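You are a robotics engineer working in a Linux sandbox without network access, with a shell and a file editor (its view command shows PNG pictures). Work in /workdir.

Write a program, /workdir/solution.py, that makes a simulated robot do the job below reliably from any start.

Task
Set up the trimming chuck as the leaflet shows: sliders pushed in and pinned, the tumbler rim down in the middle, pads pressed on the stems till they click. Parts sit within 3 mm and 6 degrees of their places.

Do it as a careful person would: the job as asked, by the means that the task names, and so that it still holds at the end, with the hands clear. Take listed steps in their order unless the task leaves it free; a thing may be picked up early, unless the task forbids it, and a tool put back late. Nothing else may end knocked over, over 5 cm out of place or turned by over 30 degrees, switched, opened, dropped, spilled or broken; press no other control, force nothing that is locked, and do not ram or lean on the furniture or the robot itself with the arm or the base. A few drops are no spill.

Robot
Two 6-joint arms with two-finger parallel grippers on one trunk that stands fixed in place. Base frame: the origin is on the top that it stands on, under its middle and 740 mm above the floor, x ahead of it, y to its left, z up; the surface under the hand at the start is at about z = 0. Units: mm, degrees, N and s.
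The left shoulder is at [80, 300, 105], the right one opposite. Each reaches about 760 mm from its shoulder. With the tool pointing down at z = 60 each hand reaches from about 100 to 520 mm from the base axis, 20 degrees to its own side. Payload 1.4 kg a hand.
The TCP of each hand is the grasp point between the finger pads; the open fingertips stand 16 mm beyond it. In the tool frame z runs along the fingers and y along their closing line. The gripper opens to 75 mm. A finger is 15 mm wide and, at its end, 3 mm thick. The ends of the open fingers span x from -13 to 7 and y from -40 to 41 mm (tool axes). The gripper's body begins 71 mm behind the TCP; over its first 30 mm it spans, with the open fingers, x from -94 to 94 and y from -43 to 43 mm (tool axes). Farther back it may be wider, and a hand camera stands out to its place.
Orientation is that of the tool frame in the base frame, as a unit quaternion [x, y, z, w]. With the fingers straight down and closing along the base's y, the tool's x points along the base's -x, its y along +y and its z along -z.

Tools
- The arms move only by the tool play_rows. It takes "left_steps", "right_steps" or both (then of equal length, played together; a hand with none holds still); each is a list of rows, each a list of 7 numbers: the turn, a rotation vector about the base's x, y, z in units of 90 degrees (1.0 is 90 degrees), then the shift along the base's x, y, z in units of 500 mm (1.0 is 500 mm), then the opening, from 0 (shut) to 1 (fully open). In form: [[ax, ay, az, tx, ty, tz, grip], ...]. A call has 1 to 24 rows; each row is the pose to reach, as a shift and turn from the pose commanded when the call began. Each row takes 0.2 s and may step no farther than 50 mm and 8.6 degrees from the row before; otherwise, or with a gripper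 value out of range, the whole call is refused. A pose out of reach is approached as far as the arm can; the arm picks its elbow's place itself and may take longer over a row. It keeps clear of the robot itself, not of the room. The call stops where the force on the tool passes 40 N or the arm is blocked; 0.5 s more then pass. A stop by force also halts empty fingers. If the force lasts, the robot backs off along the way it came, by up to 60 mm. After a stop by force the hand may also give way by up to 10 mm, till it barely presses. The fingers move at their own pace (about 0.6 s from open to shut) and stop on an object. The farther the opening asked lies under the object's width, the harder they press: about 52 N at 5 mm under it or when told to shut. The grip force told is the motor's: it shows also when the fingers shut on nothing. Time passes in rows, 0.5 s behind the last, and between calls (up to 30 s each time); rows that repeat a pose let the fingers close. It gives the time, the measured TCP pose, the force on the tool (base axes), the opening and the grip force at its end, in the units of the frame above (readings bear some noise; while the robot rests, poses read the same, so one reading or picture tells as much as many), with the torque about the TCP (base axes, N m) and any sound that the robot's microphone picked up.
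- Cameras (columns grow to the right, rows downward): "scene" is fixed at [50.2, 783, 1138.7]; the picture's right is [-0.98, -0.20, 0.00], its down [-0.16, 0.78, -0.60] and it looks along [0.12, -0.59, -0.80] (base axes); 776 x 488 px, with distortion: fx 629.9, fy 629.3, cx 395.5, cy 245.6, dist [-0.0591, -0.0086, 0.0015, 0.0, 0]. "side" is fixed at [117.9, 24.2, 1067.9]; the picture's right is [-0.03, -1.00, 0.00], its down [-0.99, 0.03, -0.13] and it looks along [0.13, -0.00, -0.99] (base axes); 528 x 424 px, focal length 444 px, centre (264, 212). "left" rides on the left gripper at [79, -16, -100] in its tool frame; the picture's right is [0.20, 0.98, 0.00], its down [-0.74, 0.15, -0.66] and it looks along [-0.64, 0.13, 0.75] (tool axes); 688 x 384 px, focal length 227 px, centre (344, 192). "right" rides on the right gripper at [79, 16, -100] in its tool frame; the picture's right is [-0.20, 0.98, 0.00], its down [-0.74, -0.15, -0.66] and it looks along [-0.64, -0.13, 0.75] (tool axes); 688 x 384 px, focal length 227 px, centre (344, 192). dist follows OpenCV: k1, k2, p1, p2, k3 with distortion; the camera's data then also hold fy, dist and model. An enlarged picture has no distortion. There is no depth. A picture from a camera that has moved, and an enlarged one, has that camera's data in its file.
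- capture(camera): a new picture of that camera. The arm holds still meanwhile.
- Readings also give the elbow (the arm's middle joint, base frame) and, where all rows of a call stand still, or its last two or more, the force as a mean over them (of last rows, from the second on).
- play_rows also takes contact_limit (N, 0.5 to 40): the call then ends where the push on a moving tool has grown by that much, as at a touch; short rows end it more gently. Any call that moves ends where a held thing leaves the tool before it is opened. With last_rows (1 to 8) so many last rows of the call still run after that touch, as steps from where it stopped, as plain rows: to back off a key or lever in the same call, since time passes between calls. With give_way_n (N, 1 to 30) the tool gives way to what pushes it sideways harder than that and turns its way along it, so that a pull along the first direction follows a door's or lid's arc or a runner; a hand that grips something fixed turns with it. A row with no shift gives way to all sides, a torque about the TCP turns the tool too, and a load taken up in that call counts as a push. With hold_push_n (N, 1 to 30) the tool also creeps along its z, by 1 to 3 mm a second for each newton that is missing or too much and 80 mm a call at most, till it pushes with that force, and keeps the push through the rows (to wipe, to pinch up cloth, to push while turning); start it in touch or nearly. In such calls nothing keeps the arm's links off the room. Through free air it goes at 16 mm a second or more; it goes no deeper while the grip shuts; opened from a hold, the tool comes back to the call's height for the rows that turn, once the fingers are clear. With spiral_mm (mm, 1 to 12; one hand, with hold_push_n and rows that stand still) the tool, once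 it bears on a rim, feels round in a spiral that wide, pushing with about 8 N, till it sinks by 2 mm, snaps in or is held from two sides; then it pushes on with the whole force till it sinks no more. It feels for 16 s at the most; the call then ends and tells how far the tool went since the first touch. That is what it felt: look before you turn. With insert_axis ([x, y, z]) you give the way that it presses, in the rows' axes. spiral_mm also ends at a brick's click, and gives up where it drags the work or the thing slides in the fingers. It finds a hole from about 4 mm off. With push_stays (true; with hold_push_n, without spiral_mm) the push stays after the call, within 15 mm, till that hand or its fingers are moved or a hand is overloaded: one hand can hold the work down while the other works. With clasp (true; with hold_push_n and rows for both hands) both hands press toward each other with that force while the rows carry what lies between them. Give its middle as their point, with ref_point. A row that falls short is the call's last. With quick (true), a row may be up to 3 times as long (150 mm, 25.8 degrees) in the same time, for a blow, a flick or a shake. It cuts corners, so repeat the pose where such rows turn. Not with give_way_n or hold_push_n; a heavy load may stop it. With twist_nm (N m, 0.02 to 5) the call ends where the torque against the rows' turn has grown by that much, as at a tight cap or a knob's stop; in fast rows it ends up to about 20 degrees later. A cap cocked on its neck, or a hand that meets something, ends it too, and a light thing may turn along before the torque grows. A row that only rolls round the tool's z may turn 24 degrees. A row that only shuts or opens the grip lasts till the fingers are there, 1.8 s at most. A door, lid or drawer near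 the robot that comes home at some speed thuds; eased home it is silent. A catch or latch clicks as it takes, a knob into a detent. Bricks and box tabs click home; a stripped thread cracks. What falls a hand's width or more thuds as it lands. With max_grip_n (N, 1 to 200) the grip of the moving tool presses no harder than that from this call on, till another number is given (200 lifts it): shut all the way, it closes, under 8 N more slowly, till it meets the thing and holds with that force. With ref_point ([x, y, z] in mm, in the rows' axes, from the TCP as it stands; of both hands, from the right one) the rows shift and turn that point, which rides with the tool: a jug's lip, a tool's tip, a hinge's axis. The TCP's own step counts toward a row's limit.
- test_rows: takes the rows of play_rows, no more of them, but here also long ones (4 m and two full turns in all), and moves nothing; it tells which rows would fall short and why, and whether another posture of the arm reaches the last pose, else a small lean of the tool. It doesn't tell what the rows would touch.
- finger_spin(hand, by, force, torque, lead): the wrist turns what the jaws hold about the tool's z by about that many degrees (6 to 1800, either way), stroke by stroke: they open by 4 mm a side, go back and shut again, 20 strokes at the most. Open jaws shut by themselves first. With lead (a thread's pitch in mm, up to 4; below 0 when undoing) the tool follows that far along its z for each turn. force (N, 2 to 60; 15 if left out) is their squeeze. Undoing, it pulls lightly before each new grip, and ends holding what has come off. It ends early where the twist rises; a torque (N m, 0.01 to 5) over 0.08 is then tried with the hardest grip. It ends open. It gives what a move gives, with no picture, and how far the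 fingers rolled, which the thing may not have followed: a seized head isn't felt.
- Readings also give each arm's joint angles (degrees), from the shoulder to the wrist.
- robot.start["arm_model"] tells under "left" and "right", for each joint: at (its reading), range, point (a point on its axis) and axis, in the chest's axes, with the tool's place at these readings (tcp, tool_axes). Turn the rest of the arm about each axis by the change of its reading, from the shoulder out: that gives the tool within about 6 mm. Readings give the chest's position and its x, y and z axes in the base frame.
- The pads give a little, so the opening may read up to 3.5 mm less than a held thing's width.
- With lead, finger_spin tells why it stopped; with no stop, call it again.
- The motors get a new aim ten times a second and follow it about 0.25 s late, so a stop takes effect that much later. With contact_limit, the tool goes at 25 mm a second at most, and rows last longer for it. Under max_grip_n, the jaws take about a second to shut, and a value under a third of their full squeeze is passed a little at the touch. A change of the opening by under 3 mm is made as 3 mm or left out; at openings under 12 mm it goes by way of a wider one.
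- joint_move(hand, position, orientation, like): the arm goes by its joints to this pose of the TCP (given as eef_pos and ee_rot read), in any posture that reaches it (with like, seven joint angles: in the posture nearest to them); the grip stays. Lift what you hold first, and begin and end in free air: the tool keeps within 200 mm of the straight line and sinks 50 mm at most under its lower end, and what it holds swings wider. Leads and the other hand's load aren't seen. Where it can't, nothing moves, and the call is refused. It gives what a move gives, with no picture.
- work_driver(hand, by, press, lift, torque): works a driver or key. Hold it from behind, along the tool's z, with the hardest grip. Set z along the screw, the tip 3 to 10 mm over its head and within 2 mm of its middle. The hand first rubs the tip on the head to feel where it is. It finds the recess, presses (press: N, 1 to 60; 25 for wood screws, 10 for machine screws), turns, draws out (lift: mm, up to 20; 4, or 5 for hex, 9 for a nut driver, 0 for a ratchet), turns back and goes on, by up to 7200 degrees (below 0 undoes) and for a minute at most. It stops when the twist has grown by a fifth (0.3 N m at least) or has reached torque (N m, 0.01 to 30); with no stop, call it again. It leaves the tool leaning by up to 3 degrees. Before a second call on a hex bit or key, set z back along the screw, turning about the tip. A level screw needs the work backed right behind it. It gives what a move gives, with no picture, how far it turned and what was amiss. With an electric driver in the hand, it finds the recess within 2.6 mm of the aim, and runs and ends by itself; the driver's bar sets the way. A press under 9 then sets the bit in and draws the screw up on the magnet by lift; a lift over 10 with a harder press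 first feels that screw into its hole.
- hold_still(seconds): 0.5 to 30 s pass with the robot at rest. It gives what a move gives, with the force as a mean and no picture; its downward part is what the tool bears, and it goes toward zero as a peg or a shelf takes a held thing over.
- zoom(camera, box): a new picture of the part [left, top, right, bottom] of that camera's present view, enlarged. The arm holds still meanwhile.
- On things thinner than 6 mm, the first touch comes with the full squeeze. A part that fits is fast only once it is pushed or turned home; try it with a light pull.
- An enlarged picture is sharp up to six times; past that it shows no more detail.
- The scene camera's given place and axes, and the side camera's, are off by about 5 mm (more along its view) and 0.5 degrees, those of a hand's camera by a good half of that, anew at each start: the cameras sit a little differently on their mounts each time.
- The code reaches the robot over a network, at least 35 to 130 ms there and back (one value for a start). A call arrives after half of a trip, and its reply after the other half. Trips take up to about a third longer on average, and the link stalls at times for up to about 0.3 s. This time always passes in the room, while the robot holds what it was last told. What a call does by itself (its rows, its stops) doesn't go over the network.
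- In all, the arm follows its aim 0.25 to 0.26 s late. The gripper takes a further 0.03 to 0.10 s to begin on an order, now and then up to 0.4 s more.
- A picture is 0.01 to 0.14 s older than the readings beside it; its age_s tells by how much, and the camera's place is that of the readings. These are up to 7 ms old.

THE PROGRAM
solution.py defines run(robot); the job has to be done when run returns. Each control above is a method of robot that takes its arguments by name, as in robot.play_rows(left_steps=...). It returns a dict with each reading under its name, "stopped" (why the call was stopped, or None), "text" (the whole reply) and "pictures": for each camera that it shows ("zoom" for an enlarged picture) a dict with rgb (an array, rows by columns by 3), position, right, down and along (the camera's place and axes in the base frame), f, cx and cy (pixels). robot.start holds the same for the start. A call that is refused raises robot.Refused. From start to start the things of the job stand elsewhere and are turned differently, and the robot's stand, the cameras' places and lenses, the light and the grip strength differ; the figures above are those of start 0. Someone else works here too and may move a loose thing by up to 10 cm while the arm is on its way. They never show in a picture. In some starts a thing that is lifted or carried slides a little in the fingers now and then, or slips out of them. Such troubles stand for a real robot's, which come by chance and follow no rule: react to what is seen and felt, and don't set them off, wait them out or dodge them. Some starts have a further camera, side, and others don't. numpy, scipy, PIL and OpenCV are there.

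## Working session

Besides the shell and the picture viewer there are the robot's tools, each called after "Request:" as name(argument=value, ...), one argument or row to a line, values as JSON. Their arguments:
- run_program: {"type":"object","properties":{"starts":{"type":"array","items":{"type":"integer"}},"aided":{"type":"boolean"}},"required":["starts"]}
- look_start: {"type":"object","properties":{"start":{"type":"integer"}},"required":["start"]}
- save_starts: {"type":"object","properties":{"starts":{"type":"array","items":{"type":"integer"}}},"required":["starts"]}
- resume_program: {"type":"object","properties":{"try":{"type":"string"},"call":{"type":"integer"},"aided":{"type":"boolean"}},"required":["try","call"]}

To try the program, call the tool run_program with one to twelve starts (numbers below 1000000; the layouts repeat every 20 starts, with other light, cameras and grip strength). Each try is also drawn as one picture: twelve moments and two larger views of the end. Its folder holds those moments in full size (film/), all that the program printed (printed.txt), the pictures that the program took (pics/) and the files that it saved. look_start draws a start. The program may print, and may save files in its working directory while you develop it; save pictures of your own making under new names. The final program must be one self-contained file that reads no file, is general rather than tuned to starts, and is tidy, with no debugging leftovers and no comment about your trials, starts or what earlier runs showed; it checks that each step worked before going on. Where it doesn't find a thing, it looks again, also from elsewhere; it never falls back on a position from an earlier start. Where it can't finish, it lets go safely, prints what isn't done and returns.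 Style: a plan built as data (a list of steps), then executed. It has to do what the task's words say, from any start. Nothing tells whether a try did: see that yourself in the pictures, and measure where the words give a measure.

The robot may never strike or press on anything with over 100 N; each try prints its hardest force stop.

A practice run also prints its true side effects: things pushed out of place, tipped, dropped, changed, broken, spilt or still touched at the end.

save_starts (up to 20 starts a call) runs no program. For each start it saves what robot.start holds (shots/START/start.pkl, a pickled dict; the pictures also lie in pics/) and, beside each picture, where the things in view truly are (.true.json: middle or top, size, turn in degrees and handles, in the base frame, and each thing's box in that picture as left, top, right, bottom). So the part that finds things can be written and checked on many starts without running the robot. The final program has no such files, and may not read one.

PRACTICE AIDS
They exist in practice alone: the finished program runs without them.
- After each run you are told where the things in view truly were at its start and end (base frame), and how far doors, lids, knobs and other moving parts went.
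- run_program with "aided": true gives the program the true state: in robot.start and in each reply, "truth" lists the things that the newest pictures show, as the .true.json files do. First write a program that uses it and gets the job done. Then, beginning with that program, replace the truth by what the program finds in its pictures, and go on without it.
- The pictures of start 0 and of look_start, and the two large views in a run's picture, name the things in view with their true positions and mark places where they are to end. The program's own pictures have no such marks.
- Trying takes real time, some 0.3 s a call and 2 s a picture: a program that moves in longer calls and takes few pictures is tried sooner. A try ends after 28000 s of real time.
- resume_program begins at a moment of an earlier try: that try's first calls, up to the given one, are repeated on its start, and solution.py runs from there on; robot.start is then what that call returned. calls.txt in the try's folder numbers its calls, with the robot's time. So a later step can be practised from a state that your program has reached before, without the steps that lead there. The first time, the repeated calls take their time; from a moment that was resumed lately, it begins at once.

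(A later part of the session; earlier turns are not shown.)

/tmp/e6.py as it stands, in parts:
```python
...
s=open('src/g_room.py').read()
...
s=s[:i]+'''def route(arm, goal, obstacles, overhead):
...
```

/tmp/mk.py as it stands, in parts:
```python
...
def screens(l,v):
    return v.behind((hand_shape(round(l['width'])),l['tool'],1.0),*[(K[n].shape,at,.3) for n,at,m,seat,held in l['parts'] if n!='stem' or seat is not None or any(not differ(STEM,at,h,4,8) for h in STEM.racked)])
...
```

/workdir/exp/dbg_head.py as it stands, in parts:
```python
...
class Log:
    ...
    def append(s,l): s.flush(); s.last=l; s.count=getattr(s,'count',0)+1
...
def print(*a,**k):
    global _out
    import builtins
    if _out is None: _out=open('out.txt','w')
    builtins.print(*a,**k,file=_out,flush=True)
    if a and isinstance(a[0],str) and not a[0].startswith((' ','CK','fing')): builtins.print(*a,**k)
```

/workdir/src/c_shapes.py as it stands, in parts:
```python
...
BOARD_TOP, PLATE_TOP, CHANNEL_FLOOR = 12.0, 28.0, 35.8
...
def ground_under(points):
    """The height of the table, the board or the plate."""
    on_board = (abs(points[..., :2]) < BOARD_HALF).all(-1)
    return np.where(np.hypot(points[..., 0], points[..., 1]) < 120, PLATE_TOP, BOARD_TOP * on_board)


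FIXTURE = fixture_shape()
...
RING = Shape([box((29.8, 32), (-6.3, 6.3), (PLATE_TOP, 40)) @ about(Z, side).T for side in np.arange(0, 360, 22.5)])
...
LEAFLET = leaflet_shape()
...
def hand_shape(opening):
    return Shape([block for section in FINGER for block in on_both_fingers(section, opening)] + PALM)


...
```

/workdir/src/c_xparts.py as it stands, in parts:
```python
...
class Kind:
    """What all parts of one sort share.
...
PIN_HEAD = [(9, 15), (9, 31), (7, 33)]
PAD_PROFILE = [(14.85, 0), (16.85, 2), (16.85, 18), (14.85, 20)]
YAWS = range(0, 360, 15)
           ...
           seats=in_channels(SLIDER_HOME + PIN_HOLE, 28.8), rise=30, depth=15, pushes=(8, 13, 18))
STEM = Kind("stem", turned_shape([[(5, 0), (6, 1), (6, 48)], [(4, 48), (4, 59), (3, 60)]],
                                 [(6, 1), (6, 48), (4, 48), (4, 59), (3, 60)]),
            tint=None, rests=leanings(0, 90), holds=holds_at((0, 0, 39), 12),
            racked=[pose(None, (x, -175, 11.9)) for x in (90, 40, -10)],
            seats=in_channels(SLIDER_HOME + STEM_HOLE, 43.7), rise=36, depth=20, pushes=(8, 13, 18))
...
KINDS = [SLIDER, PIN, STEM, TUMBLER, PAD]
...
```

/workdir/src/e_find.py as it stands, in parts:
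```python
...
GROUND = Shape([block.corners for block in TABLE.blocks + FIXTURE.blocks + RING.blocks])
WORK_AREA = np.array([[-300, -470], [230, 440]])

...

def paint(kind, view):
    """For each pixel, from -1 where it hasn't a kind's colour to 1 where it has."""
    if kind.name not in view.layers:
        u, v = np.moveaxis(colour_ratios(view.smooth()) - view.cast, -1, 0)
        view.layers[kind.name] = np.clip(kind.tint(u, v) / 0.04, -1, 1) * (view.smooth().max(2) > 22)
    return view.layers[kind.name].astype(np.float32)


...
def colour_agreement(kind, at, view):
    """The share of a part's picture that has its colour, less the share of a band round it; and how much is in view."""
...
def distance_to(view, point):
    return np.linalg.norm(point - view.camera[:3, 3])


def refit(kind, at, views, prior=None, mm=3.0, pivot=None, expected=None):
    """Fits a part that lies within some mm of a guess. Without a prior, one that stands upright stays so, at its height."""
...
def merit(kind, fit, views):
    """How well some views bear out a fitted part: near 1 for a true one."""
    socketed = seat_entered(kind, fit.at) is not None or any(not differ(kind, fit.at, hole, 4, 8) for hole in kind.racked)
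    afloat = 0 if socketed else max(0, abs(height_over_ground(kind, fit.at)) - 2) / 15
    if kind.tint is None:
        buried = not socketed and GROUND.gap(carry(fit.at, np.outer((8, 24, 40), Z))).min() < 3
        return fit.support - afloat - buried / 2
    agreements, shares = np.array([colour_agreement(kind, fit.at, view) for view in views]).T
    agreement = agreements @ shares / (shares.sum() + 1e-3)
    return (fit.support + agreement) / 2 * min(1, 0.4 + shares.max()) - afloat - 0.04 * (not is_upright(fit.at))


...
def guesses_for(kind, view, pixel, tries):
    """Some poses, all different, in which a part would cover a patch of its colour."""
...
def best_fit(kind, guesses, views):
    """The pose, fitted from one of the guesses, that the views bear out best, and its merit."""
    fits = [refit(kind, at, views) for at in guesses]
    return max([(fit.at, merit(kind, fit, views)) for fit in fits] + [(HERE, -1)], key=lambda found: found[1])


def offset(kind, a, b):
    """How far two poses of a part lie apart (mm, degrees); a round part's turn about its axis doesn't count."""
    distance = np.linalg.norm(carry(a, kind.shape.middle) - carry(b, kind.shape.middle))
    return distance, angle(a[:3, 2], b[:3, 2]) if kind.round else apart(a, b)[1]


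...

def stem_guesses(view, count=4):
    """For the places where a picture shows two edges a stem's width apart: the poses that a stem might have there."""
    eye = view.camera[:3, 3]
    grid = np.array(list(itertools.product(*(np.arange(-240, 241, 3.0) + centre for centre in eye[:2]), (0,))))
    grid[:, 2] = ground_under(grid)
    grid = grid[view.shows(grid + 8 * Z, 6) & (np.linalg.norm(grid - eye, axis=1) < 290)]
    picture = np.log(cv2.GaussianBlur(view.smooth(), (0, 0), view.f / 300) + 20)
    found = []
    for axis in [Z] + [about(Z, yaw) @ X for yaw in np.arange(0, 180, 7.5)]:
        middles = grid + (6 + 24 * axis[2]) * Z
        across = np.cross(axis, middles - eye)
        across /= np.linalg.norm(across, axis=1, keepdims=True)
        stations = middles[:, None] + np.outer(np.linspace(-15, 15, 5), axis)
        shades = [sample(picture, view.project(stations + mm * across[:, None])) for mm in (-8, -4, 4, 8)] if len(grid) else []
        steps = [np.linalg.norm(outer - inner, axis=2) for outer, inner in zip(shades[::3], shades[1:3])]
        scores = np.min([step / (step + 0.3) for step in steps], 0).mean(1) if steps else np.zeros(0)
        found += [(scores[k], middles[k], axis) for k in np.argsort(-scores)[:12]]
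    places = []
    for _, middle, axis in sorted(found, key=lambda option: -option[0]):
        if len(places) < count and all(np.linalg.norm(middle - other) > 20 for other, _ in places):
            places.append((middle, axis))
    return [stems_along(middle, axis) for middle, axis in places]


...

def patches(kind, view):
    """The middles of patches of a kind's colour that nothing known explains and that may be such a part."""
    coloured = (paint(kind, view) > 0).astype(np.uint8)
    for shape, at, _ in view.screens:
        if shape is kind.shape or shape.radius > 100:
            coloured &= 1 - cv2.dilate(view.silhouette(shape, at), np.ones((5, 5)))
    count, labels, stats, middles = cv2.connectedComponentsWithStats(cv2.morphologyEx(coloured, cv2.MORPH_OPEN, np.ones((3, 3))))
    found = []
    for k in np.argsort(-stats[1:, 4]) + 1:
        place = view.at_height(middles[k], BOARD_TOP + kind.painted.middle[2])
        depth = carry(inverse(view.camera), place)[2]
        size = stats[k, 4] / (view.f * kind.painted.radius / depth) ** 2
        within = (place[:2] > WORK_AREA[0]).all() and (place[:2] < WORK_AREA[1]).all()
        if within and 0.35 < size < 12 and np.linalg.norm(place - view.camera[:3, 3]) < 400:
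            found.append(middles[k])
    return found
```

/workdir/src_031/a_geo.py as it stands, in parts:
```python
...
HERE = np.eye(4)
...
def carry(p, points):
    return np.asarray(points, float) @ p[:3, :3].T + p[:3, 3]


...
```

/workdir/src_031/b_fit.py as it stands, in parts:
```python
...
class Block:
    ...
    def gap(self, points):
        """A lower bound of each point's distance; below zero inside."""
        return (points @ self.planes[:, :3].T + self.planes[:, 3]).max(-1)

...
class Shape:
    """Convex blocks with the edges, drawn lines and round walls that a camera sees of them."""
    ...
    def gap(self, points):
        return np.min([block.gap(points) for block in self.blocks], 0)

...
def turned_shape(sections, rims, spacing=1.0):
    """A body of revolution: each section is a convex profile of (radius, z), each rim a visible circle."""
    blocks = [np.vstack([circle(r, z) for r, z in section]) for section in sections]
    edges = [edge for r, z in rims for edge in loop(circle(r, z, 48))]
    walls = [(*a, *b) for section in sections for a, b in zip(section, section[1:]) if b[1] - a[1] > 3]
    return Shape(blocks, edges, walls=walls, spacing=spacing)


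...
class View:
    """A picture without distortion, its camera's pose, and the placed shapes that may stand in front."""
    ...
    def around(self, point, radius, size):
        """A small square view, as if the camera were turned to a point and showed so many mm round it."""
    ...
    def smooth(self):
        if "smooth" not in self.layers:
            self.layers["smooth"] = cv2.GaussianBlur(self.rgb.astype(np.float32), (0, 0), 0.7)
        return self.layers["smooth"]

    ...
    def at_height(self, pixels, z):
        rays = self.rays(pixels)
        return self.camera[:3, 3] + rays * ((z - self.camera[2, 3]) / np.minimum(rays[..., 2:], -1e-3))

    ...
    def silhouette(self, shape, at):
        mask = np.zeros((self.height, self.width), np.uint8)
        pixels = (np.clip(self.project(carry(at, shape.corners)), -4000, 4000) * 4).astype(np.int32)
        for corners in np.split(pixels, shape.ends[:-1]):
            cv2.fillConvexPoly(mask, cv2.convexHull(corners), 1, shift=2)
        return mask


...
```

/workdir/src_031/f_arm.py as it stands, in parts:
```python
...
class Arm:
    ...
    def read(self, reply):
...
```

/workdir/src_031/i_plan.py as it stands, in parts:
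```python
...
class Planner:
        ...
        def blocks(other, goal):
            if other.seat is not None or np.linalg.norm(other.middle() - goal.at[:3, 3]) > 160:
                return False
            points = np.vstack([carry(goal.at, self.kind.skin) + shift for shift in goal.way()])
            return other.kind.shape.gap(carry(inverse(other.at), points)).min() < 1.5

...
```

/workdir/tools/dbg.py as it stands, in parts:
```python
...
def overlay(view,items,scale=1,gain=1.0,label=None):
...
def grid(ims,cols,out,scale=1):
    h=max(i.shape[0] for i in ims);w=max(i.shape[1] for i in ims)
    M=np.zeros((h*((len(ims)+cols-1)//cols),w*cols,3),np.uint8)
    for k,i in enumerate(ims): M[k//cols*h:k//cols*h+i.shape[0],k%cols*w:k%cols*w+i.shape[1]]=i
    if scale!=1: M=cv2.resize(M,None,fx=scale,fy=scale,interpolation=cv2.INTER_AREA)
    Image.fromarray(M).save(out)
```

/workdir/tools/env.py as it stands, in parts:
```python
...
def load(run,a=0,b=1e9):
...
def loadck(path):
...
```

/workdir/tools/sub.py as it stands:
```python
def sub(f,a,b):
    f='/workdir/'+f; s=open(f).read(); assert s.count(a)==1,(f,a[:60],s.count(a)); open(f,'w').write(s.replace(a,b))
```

```bash
cd /workdir; cat tools/dbg.py; cat > tools/sc.py <<'E'
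exec(open('/workdir/tools/env.py').read())
K={k.name:k for k in KINDS}
def stemcases():
    out=[]
    for run,at,vs in pickle.load(open('/workdir/tools/stemcases.pkl','rb')):
        V=[]
        for rgb,f,cx,cy,camera,cast,scr in vs:
            v=View.__new__(View); v.rgb=rgb; v.f,v.cx,v.cy,v.camera,v.cast=f,cx,cy,camera,cast
            v.height,v.width=rgb.shape[:2]; v.layers={}
            v.screens=[(hand_shape(s[1]) if isinstance(s,tuple) else K[s].shape,a,g) for s,a,g in scr]; v.hand=v.screens[0]
            V.append(v)
        out.append((run,at,V))
    return out
E
cat > /tmp/a.py <<'E'
exec(open('/workdir/tools/sc.py').read())
ims=[]
for run,at,V in stemcases():
    p=carry(at,STEM.shape.middle); print(run,p.round(),at[:3,2].round(2),len(V),[int(distance_to(v,p)) for v in V])
    for v in (V*6)[::max(1,len(V)//6)][:6]:
        ims.append(cv2.resize(v.around(p,55,110).rgb.astype(np.uint8),(165,165),interpolation=cv2.INTER_CUBIC))
im=np.vstack([np.hstack(ims[i:i+6]) for i in range(0,len(ims),6)])
cv2.imwrite('v/a.png',im[...,::-1])
E
python /tmp/a.py
```

```text
import pickle
from PIL import Image
np.set_printoptions(precision=2,suppress=True,linewidth=200)
def overlay(view,items,scale=1,gain=1.0,label=None):
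    im=np.clip((view.rgb/255.)**(1/gain)*255,0,255).astype(np.uint8)
    im=cv2.resize(im,None,fx=scale,fy=scale,interpolation=cv2.INTER_CUBIC)
    for k,(shape,at) in enumerate(items):
        p,_,_=seen_outline(shape,at,view)
        for u in (view.project(carry(at,p))+0.5)*scale-0.5:
            cv2.circle(im,(int(round(u[0]*16)),int(round(u[1]*16))),10,[(0,255,0),(255,0,255),(0,255,255)][k%3],-1,cv2.LINE_AA,4)
    if label: cv2.putText(im,label,(4,14),0,0.5,(255,255,0),1,cv2.LINE_AA)
    return im
def grid(ims,cols,out,scale=1):
    h=max(i.shape[0] for i in ims);w=max(i.shape[1] for i in ims)
    M=np.zeros((h*((len(ims)+cols-1)//cols),w*cols,3),np.uint8)
    for k,i in enumerate(ims): M[k//cols*h:k//cols*h+i.shape[0],k%cols*w:k%cols*w+i.shape[1]]=i
    if scale!=1: M=cv2.resize(M,None,fx=scale,fy=scale,interpolation=cv2.INTER_AREA)
    Image.fromarray(M).save(out)
034_start2 [ 0.  8. 39.] [ 0.92 -0.35 -0.18] 24 [201, 215, 207, 239, 277, 224, 215, 226, 177, 188, 179, 217, 224, 222, 200, 226, 218, 204, 241, 202, 218, 218, 219, 219]
034_start4 [ -66. -177.   18.] [-1.   -0.05 -0.01] 18 [177, 129, 229, 287, 255, 256, 234, 230, 252, 259, 180, 258, 243, 234, 260, 276, 276, 238]
034_start4 [  83. -110.   18.] [0.91 0.41 0.03] 11 [271, 242, 219, 244, 250, 247, 279, 220, 281, 181, 242]
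034_start4 [ -98. -214.   18.] [0.03 1.   0.01] 8 [156, 238, 226, 286, 175, 263, 241, 223]
034_start13 [19. 41. 40.] [ 0.84  0.46 -0.29] 20 [249, 252, 234, 236, 237, 217, 229, 259, 203, 231, 279, 235, 197, 247, 246, 224, 209, 208, 223, 286]
032_start15 [ 2. -3. 39.] [ 0.69  0.68 -0.24] 22 [222, 280, 194, 161, 222, 222, 230, 204, 228, 214, 271, 214, 203, 228, 213, 268, 226, 217, 215, 203, 228, 272]
034_start15 [-4. 10. 39.] [ 0.97  0.02 -0.26] 22 [186, 266, 269, 218, 216, 217, 205, 284, 288, 176, 204, 207, 252, 270, 234, 263, 198, 222, 269, 287, 265, 226]
034_start15 [ -95. -150.   18.] [-0.5   0.86  0.  ] 21 [251, 260, 250, 272, 265, 254, 277, 196, 159, 165, 260, 234, 238, 263, 186, 143, 195, 180, 246, 235, 258]
```

View /workdir/v/a.png

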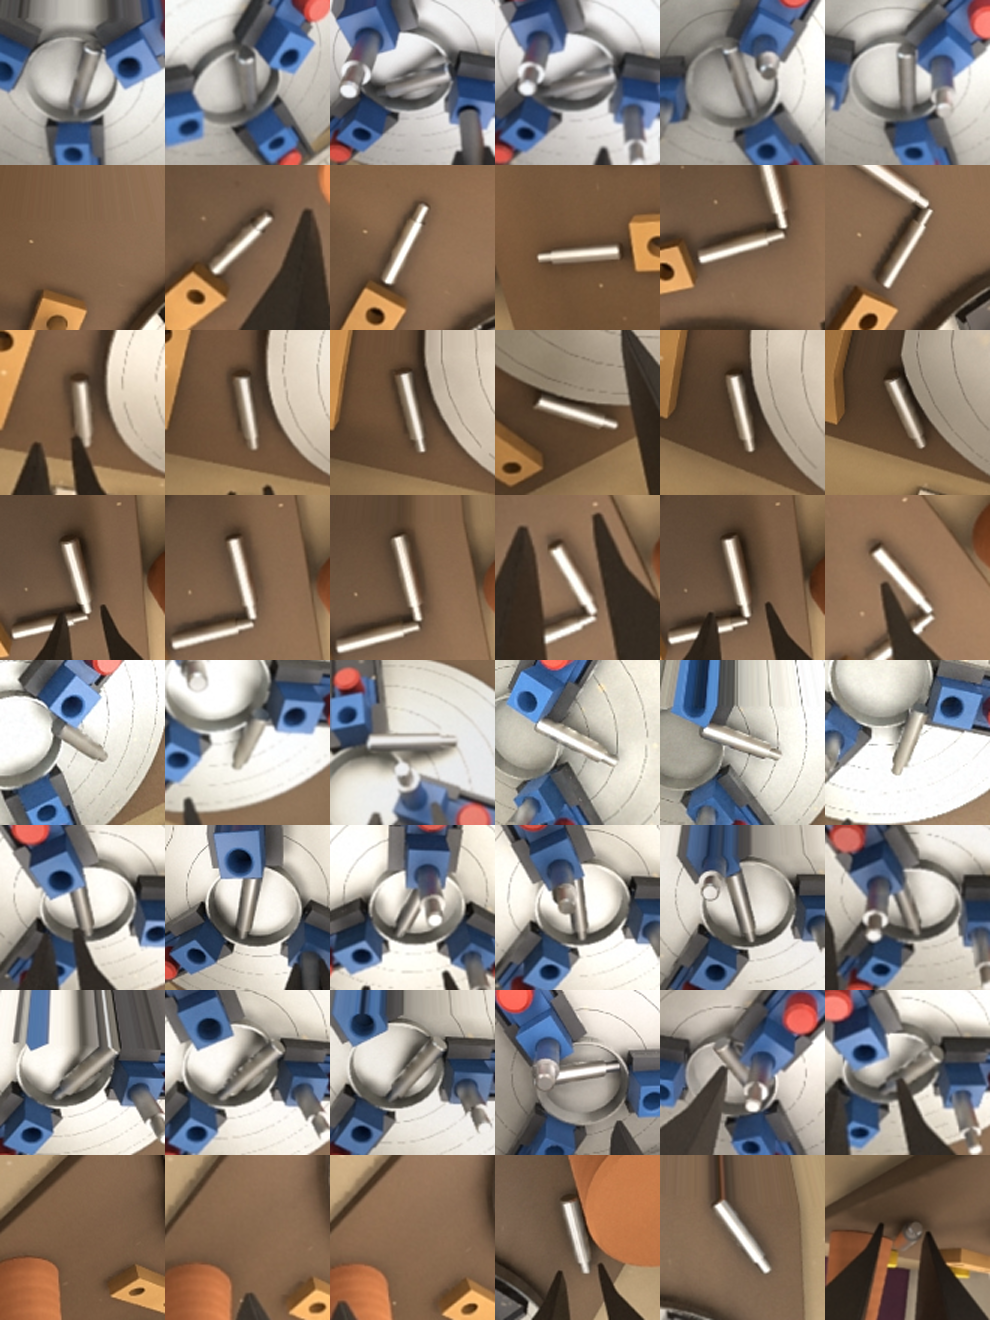

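```bash
cd /workdir; cat > /tmp/st.py <<'E'
exec(open('/workdir/tools/sc.py').read())
BOARD,PLATE=(Shape([b.corners]) for b in FIXTURE.blocks[:2])
FITTINGS=Shape([b.corners for b in FIXTURE.blocks[2:]+RING.blocks])
def standing_out(view):
    pixels=view.pixels()
    scale=view.f/200
    tops=[view.at_height(pixels,z) for z in (BOARD_TOP,PLATE_TOP)]
    board,plate,fittings=(view.silhouette(shape,HERE)>0 for shape in (BOARD,PLATE,FITTINGS))
    free=~fittings
    for shape,at,_ in view.screens: free&=view.silhouette(shape,at)==0
    grounds=[~board&~plate,(ground_under(tops[0])==BOARD_TOP)&~plate,ground_under(tops[1])==PLATE_TOP]
    light=np.log(view.smooth()+10)
    out=np.zeros(free.shape,np.float32)
    for ground,darker in zip(grounds,(0,0,1)):
        ground=cv2.erode((ground&free).astype(np.uint8),np.ones((5,5)))>0
        if ground.any():
            usual=np.median(light[ground],0)
            for sigma in (40,20):
                weight=(ground/(1+((light-usual)**2).sum(2)/0.05)**2).astype(np.float32)[...,None]
                blur=lambda a:cv2.blur(cv2.blur(a,(int(2*sigma*scale),)*2),(int(2*sigma*scale),)*2)
                usual=blur(light*weight)/(blur(np.dstack([weight]*3))+1e-6)
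            d=light-usual
            bright=d.mean(2); blue=d[...,2]-d[...,0]
            s=-bright if darker else np.maximum(blue*1.5,0)+np.maximum(bright,0)*.5
            out[ground]=np.clip((s[ground]-0.2)/0.08,-1,1)
    return out
if __name__=='__main__':
    ims=[]
    for run,at,V in stemcases():
        v=V[int(sys.argv[1])%len(V)]
        t=time.time(); s=standing_out(v); print(time.time()-t)
        ims+=[v.rgb,np.dstack([(s*120+128).astype(np.uint8)]*3)]
    grid(ims,4,'v/a.png',0.6)
E
python /tmp/st.py 7
```

```text
0.14844799041748047
0.1477367877960205
0.1309947967529297
0.12967777252197266
0.12839579582214355
0.13315701484680176
0.13734841346740723
0.13326692581176758
```

View /workdir/v/a.png

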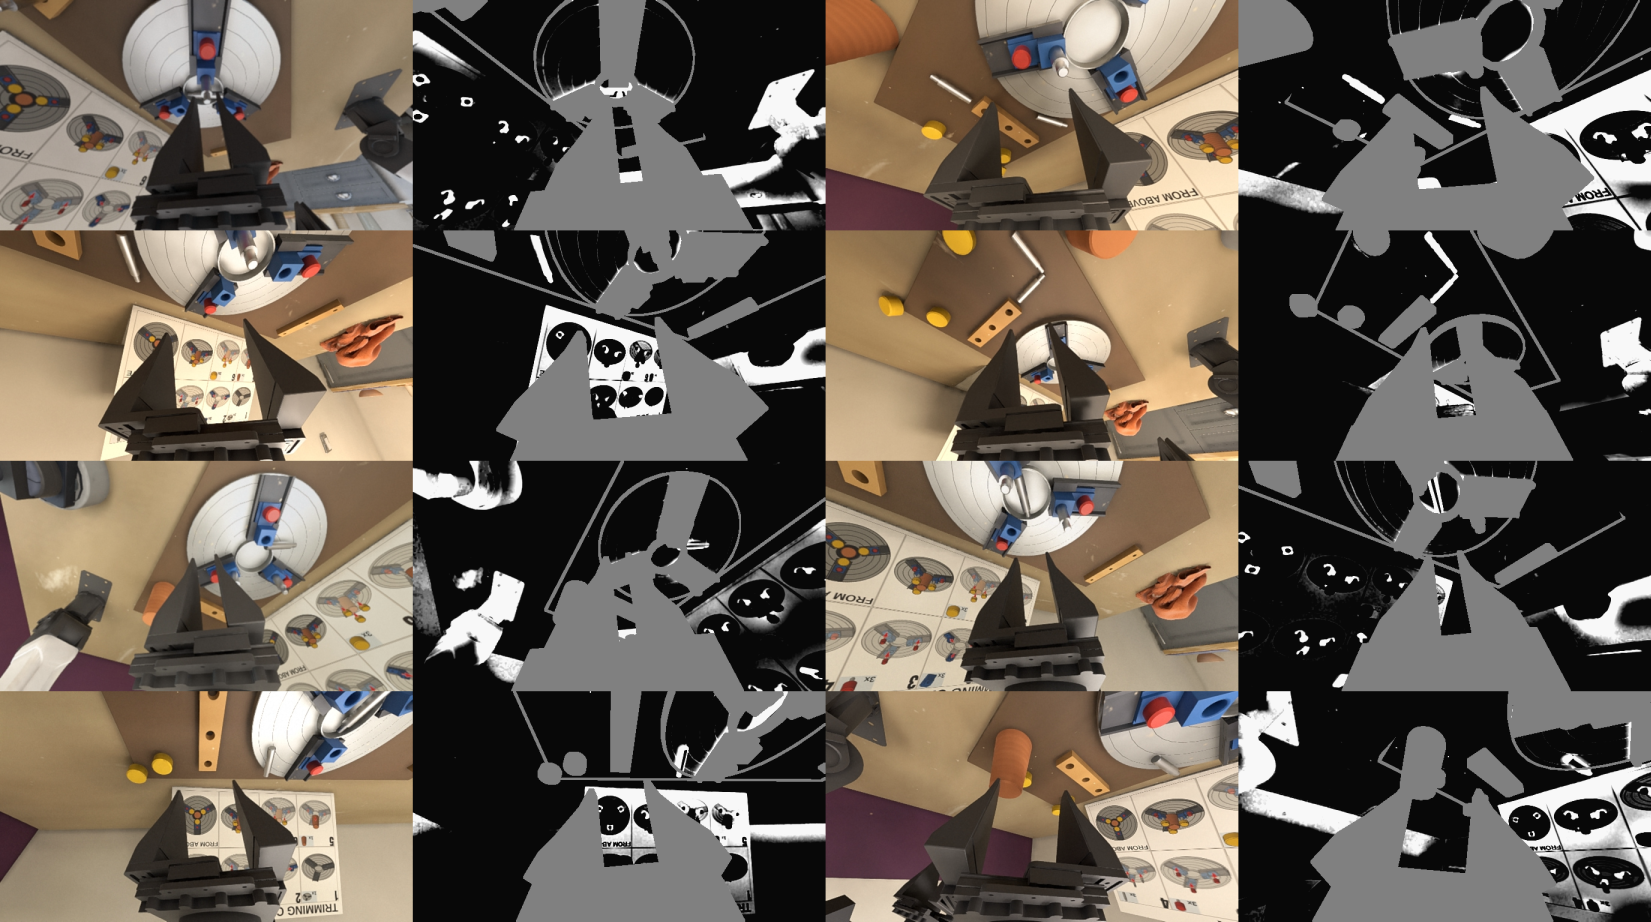

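```bash
cd /workdir; grep -h "study stem" runs/02[7-9]*/out.txt runs/03[01]*/out.txt | sed -E 's/.*merit ([0-9.-]+) first ([0-9.-]+) *(seat)?.*/\2 \3/' | sort -n | awk '{k=$2; a[k]=a[k]" "$1} END{for(k in a) print k":",a[k]}' | cut -c1-400; grep -h "review stem" runs/02[7-9]*/out.txt runs/03[01]*/out.txt | awk '{print $4}' | sort -n | tr '\n' ' '
```

```text
:  0.86 0.88 0.88 0.88 0.89 0.89 0.89 0.89 0.90 0.90 0.91 0.91 0.91 0.91 0.91 0.91 0.91 0.91 0.91 0.91 0.91 0.91 0.91 0.91 0.91 0.91 0.91 0.91 0.91 0.92 0.92 0.92 0.92 0.92 0.92 0.92 0.92 0.92 0.92 0.92 0.92 0.92 0.92 0.92 0.92 0.93 0.93 0.93 0.93 0.93 0.93 0.93 0.93 0.93 0.93 0.93 0.93 0.93 0.93 0.93 0.93 0.93 0.93 0.93 0.93 0.93 0.93 0.93 0.93 0.93 0.93 0.93 0.93 0.94 0.94 0.94 0.94 0.94 0.94 0.
seat:  0.81 0.82 0.83 0.83 0.84 0.84 0.84 0.84 0.85 0.86 0.86 0.86 0.86 0.87 0.87 0.88 0.88 0.88 0.88 0.88 0.88 0.88 0.89 0.89 0.89 0.89 0.90 0.90 0.90 0.90 0.90 0.90 0.90 0.90 0.90 0.90 0.90 0.90 0.91 0.91 0.91 0.91 0.91 0.91 0.91 0.91 0.91 0.91 0.91 0.91 0.91 0.91 0.92 0.92 0.92 0.92 0.92 0.92 0.92 0.92 0.92 0.92 0.93 0.93 0.93 0.93 0.93 0.93 0.93 0.94 0.95 0.95
0.00 0.00 0.00 0.00 0.00 0.00 0.00 0.00 0.00 0.00 0.00 0.29 0.36 0.40 0.40 0.48 0.50 0.52 0.54 0.56 0.57 0.57 0.60 0.61 0.61 0.61 0.62 0.62 0.65 0.66 0.66 0.67 0.68 0.68 0.68 0.70 0.70 0.70 0.71 0.71 0.71 0.72 0.72 0.72 0.75 0.75 0.75 0.75 0.75 0.76 0.76 0.76 0.77 0.78 0.81 0.82 0.83 0.85 0.86 0.87 0.87 0.89 0.89 0.89 0.89 0.90 0.91 0.92 0.95 0.95 1.00 1.00 
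```

```bash
cd /workdir; cp -r src src_034; cat > /tmp/e.py <<'E'
exec(open('/workdir/tools/sub.py').read())
s=open('src/e_find.py').read()
a=s.index('def stem_guesses'); b=s.index('def patches')
open('src/e_find.py','w').write(s[:a]+s[b:])
sub('src/e_find.py','''WORK_AREA =''','''BOARD, PLATE = (Shape([block.corners]) for block in FIXTURE.blocks[:2])
FITTINGS = Shape([block.corners for block in FIXTURE.blocks[2:] + RING.blocks])
WORK_AREA =''')
sub('src/e_find.py','''def paint(kind, view):
    """For each pixel, from -1 where it hasn't a kind's colour to 1 where it has."""
''','''def steel(view):
    """For each pixel, up to 1 where it stands out as bare steel does: lighter and bluer than wood, darker than the plate."""
    def disc(mm):
        return cv2.getStructuringElement(cv2.MORPH_ELLIPSE, (2 * round(mm * view.f / 200) + 1,) * 2)

    def local_mean(image):
        return cv2.blur(cv2.blur(image.astype(np.float32), disc(25).shape), disc(25).shape)

    board, plate = (view.silhouette(shape, HERE) > 0 for shape in (BOARD, PLATE))
    free = np.all([view.silhouette(shape, at) == 0 for shape, at, _ in [(FITTINGS, HERE, 0), *view.screens]], 0)
    on_board, on_plate = (ground_under(view.at_height(view.pixels(), z)) == z for z in (BOARD_TOP, PLATE_TOP))
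    light, signal = np.log(view.smooth() + 10), np.zeros(free.shape)
    for ground in (~board & ~plate, on_board & ~plate, on_plate):
        bare = cv2.erode((ground & free).astype(np.uint8), disc(1.8)) > 0
        if bare.any():
            change = light - np.median(light[bare], 0)
            for _ in range(2):
                weight = np.dstack([bare / (1 + (change ** 2).sum(2) / 0.05) ** 2] * 3)
                change = light - local_mean(light * weight) / (local_mean(weight) + 1e-6)
            lighter, bluer = change[bare].mean(1), change[bare] @ (-1, 0, 1)
            signal[bare] = -lighter if ground is on_plate else np.maximum(lighter, 0) / 2 + np.maximum(bluer, 0) * 1.5
    return cv2.morphologyEx(np.clip((signal - 0.18) / 0.08, -1, 1).astype(np.float32), cv2.MORPH_CLOSE, disc(2.5))


def paint(kind, view):
    """For each pixel, from -1 where it hasn't a kind's colour to 1 where it has."""
    if kind.tint is None:
        return steel(view)
''')
sub('src/e_find.py','''    if kind.tint is None:
        buried = not socketed and GROUND.gap(carry(fit.at, np.outer((8, 24, 40), Z))).min() < 3
        return fit.support - afloat - buried / 2
''','''    if socketed and kind.tint is None:
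        return fit.support
''')
sub('src/c_xparts.py','''STEM = Kind("stem", turned_shape([[(5, 0), (6, 1), (6, 48)], [(4, 48), (4, 59), (3, 60)]],
                                 [(6, 1), (6, 48), (4, 48), (4, 59), (3, 60)]),
            tint=None,''','''STEM = Kind("stem", turned_shape([STEM_SHANK, STEM_TIP], STEM_SHANK[1:] + STEM_TIP), painted=turned_shape([STEM_SHANK], []),
            tint=None,''')
sub('src/c_xparts.py','''PAD_PROFILE =''','''STEM_SHANK, STEM_TIP = [(5, 0), (6, 1), (6, 48)], [(4, 48), (4, 59), (3, 60)]
PAD_PROFILE =''')
E
python /tmp/e.py; cat > /tmp/t.py <<'E'
exec(open('/workdir/tools/sc.py').read())
runs={}
for run,at,V in stemcases():
    ck=sorted(glob.glob(f'/workdir/runs/{run}/ck_*.pkl'))[0].split('ck_')[1][:-4]
    leaf=loadck((run,ck)).leaflet
    p=carry(at,STEM.shape.middle); print(run,p.round())
    T=[];F=[]
    for v in V:
        v.screens.append((LEAFLET,leaf,0))
        t=time.time(); ps=patches(STEM,v); found='-'
        for px in ps:
            a,m=best_fit(STEM,guesses_for(STEM,v,px,3),[v])
            d,g=offset(STEM,a,at)
            if d<15: found='%.2f(%.0f,%.0f)'%(m,d,g)
            else: F.append('%.2f'%m+(str(carry(a,STEM.shape.middle).round().astype(int)) if m>.45 else ''))
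        T.append(found)
    print('  T',*T); print('  F',*sorted(F)[::-1][:14],len(F))
E
time python /tmp/t.py
```

```text
034_start2 [ 0.  8. 39.]
  T - - - - - - 0.42(9,159) - 0.45(8,15) 0.45(7,161) 0.45(12,168) 0.45(12,14) 0.46(8,167) - - - - - - - - - - -
  F 1.00[-20  35  74] 0.93[-22  36  74] 0.93[-21  35  74] 0.91[-20  35  74] 0.80[-21  36  73] 0.79[-21  35  74] 0.78[-21  35  74] 0.74[-21  35  74] 0.68[-21  35  74] 0.67[-262  306    6] 0.63[-21 -36  73] 0.62[-15  13  58] 0.62[-14  12  58] 0.60[-21  36  74] 32
034_start4 [ -66. -177.   18.]
  T - - 0.48(5,6) 0.48(13,5) 0.49(13,5) - 0.42(13,172) 0.61(12,179) 0.52(7,2) 0.58(5,5) - - - 0.42(3,1) 0.32(7,9) - - -
  F 0.63[ -94 -207   19] 0.57[  73 -114   18] 0.50[ -98 -214   17] 0.48[ 76 -98  32] 0.48[  72 -113   17] 0.47[ -96 -234   42] 0.46[ -98 -210   18] 0.44 0.42 0.41 0.41 0.39 0.35 0.28 22
034_start4 [  83. -110.   18.]
  T - - 0.40(3,11) - 0.45(9,175) 0.54(7,4) 0.40(6,172) - 0.50(9,3) 0.57(11,179) 0.57(2,4)
  F 0.62[  69 -120   42] 0.61[ -54 -180   19] 0.55[ -75 -189    5] 0.52[ -70 -181   18] 0.48[ 76 -98  32] 0.42 0.39 0.21 0.16 0.14 0.12 0.09 0.06 -0.01 14
034_start4 [ -98. -214.   18.]
  T 0.40(7,3) 0.46(4,1) 0.41(13,2) 0.48(7,5) 0.43(5,2) 0.47(6,178) - 0.50(1,1)
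  F 0.58[-89  18  33] 0.41 0.32 0.19 0.14 5
034_start13 [19. 41. 40.]
  T - - - - 0.35(14,149) 0.35(13,161) - - - - - 0.48(8,21) - - - - 0.47(9,164) - - 0.45(14,158)
  F 0.79[-21 -35  74] 0.69[42  0 74] 0.53[16 40 58] 0.52[15 39 58] 0.51[ 4 44 42] 0.49[ 3 40 42] 0.48[20 37 58] 0.48[ 7 38 58] 0.46[-262  -65   30] 0.44 0.44 0.39 0.39 0.39 25
032_start15 [ 2. -3. 39.]
  T 0.67(5,11) 0.44(8,21) 0.83(12,173) 0.80(10,170) 0.36(12,168) - 0.58(5,15) 0.85(13,171) 0.75(15,168) - - - 0.75(7,9) - - - - - - 0.74(6,9) 0.67(6,10) -
  F 1.00[-21 -34  74] 0.95[-21 -35  74] 0.90[-20 -35  74] 0.89[-20 -35  74] 0.84[-20 -35  74] 0.82[-21 -35  74] 0.81[-20 -35  74] 0.77[-21 -35  74] 0.75[-21  36  74] 0.68[-11 -17  42] 0.66[-22 -34  74] 0.52[-265  236    6] 0.48[ 1 81 58] 0.47[-265  231    6] 36
034_start15 [-4. 10. 39.]
  T 0.52(6,18) - 0.43(15,23) 0.44(5,167) - 0.47(8,10) 0.48(7,20) 0.57(11,10) - - - - - - 0.49(7,167) - - 0.47(14,11) - - 0.34(11,8) 0.43(6,166)
  F 0.93[-21  35  74] 0.69[ 79 -70  35] 0.57[ 81 -71  33] 0.56[ 52 -78  58] 0.55[-106 -166    6] 0.55[ 73 -72  36] 0.54[ 79 -71  35] 0.50[ 9  6 33] 0.48[-16   2  42] 0.48[ -94 -156   18] 0.42 0.41 0.40 0.40 44
034_start15 [ -95. -150.   18.]
  T - - - - - - - - - 0.46(8,176) 0.58(2,177) 0.54(11,176) 0.52(10,176) 0.57(2,2) - - 0.48(6,177) 0.43(14,1) 0.50(3,6) 0.54(10,174) 0.56(3,178)
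  F 0.59[ 72 -72  36] 0.52[-105 -128   17] 0.51[-262 -353    6] 0.51[ 48 -75  35] 0.49[ 74 -71  35] 0.46[ 4 10 34] 0.38 0.36 0.36 0.36 0.35 0.33 0.32 0.29 36
real	1m29.784s
user	1m28.500s
sys	0m1.961s
```

```bash
cd /workdir; cat > /tmp/t2.py <<'E'
exec(open('/workdir/tools/sc.py').read())
ims=[]
for ci,(run,at,V) in enumerate(stemcases()):
    p=carry(at,STEM.shape.middle)
    for v in V[5::max(1,len(V)//4)][:3]:
        sm=v.around(p,45,160)
        fit=refit(STEM,at,[v]); ag,sh=colour_agreement(STEM,fit.at,v)
        s=v.around(carry(at,STEM.painted.middle),STEM.painted.radius*1.5,64)
        ims+=[overlay(sm,[(STEM.shape,fit.at)],label='%.2f %.2f %.2f'%(fit.support,ag,sh)),cv2.resize(np.dstack([(steel(s)*120+128).astype(np.uint8)]*3),(160,160))]
grid(ims,8,'v/a.png')
E
python /tmp/t2.py
```

```text
(no output)
```

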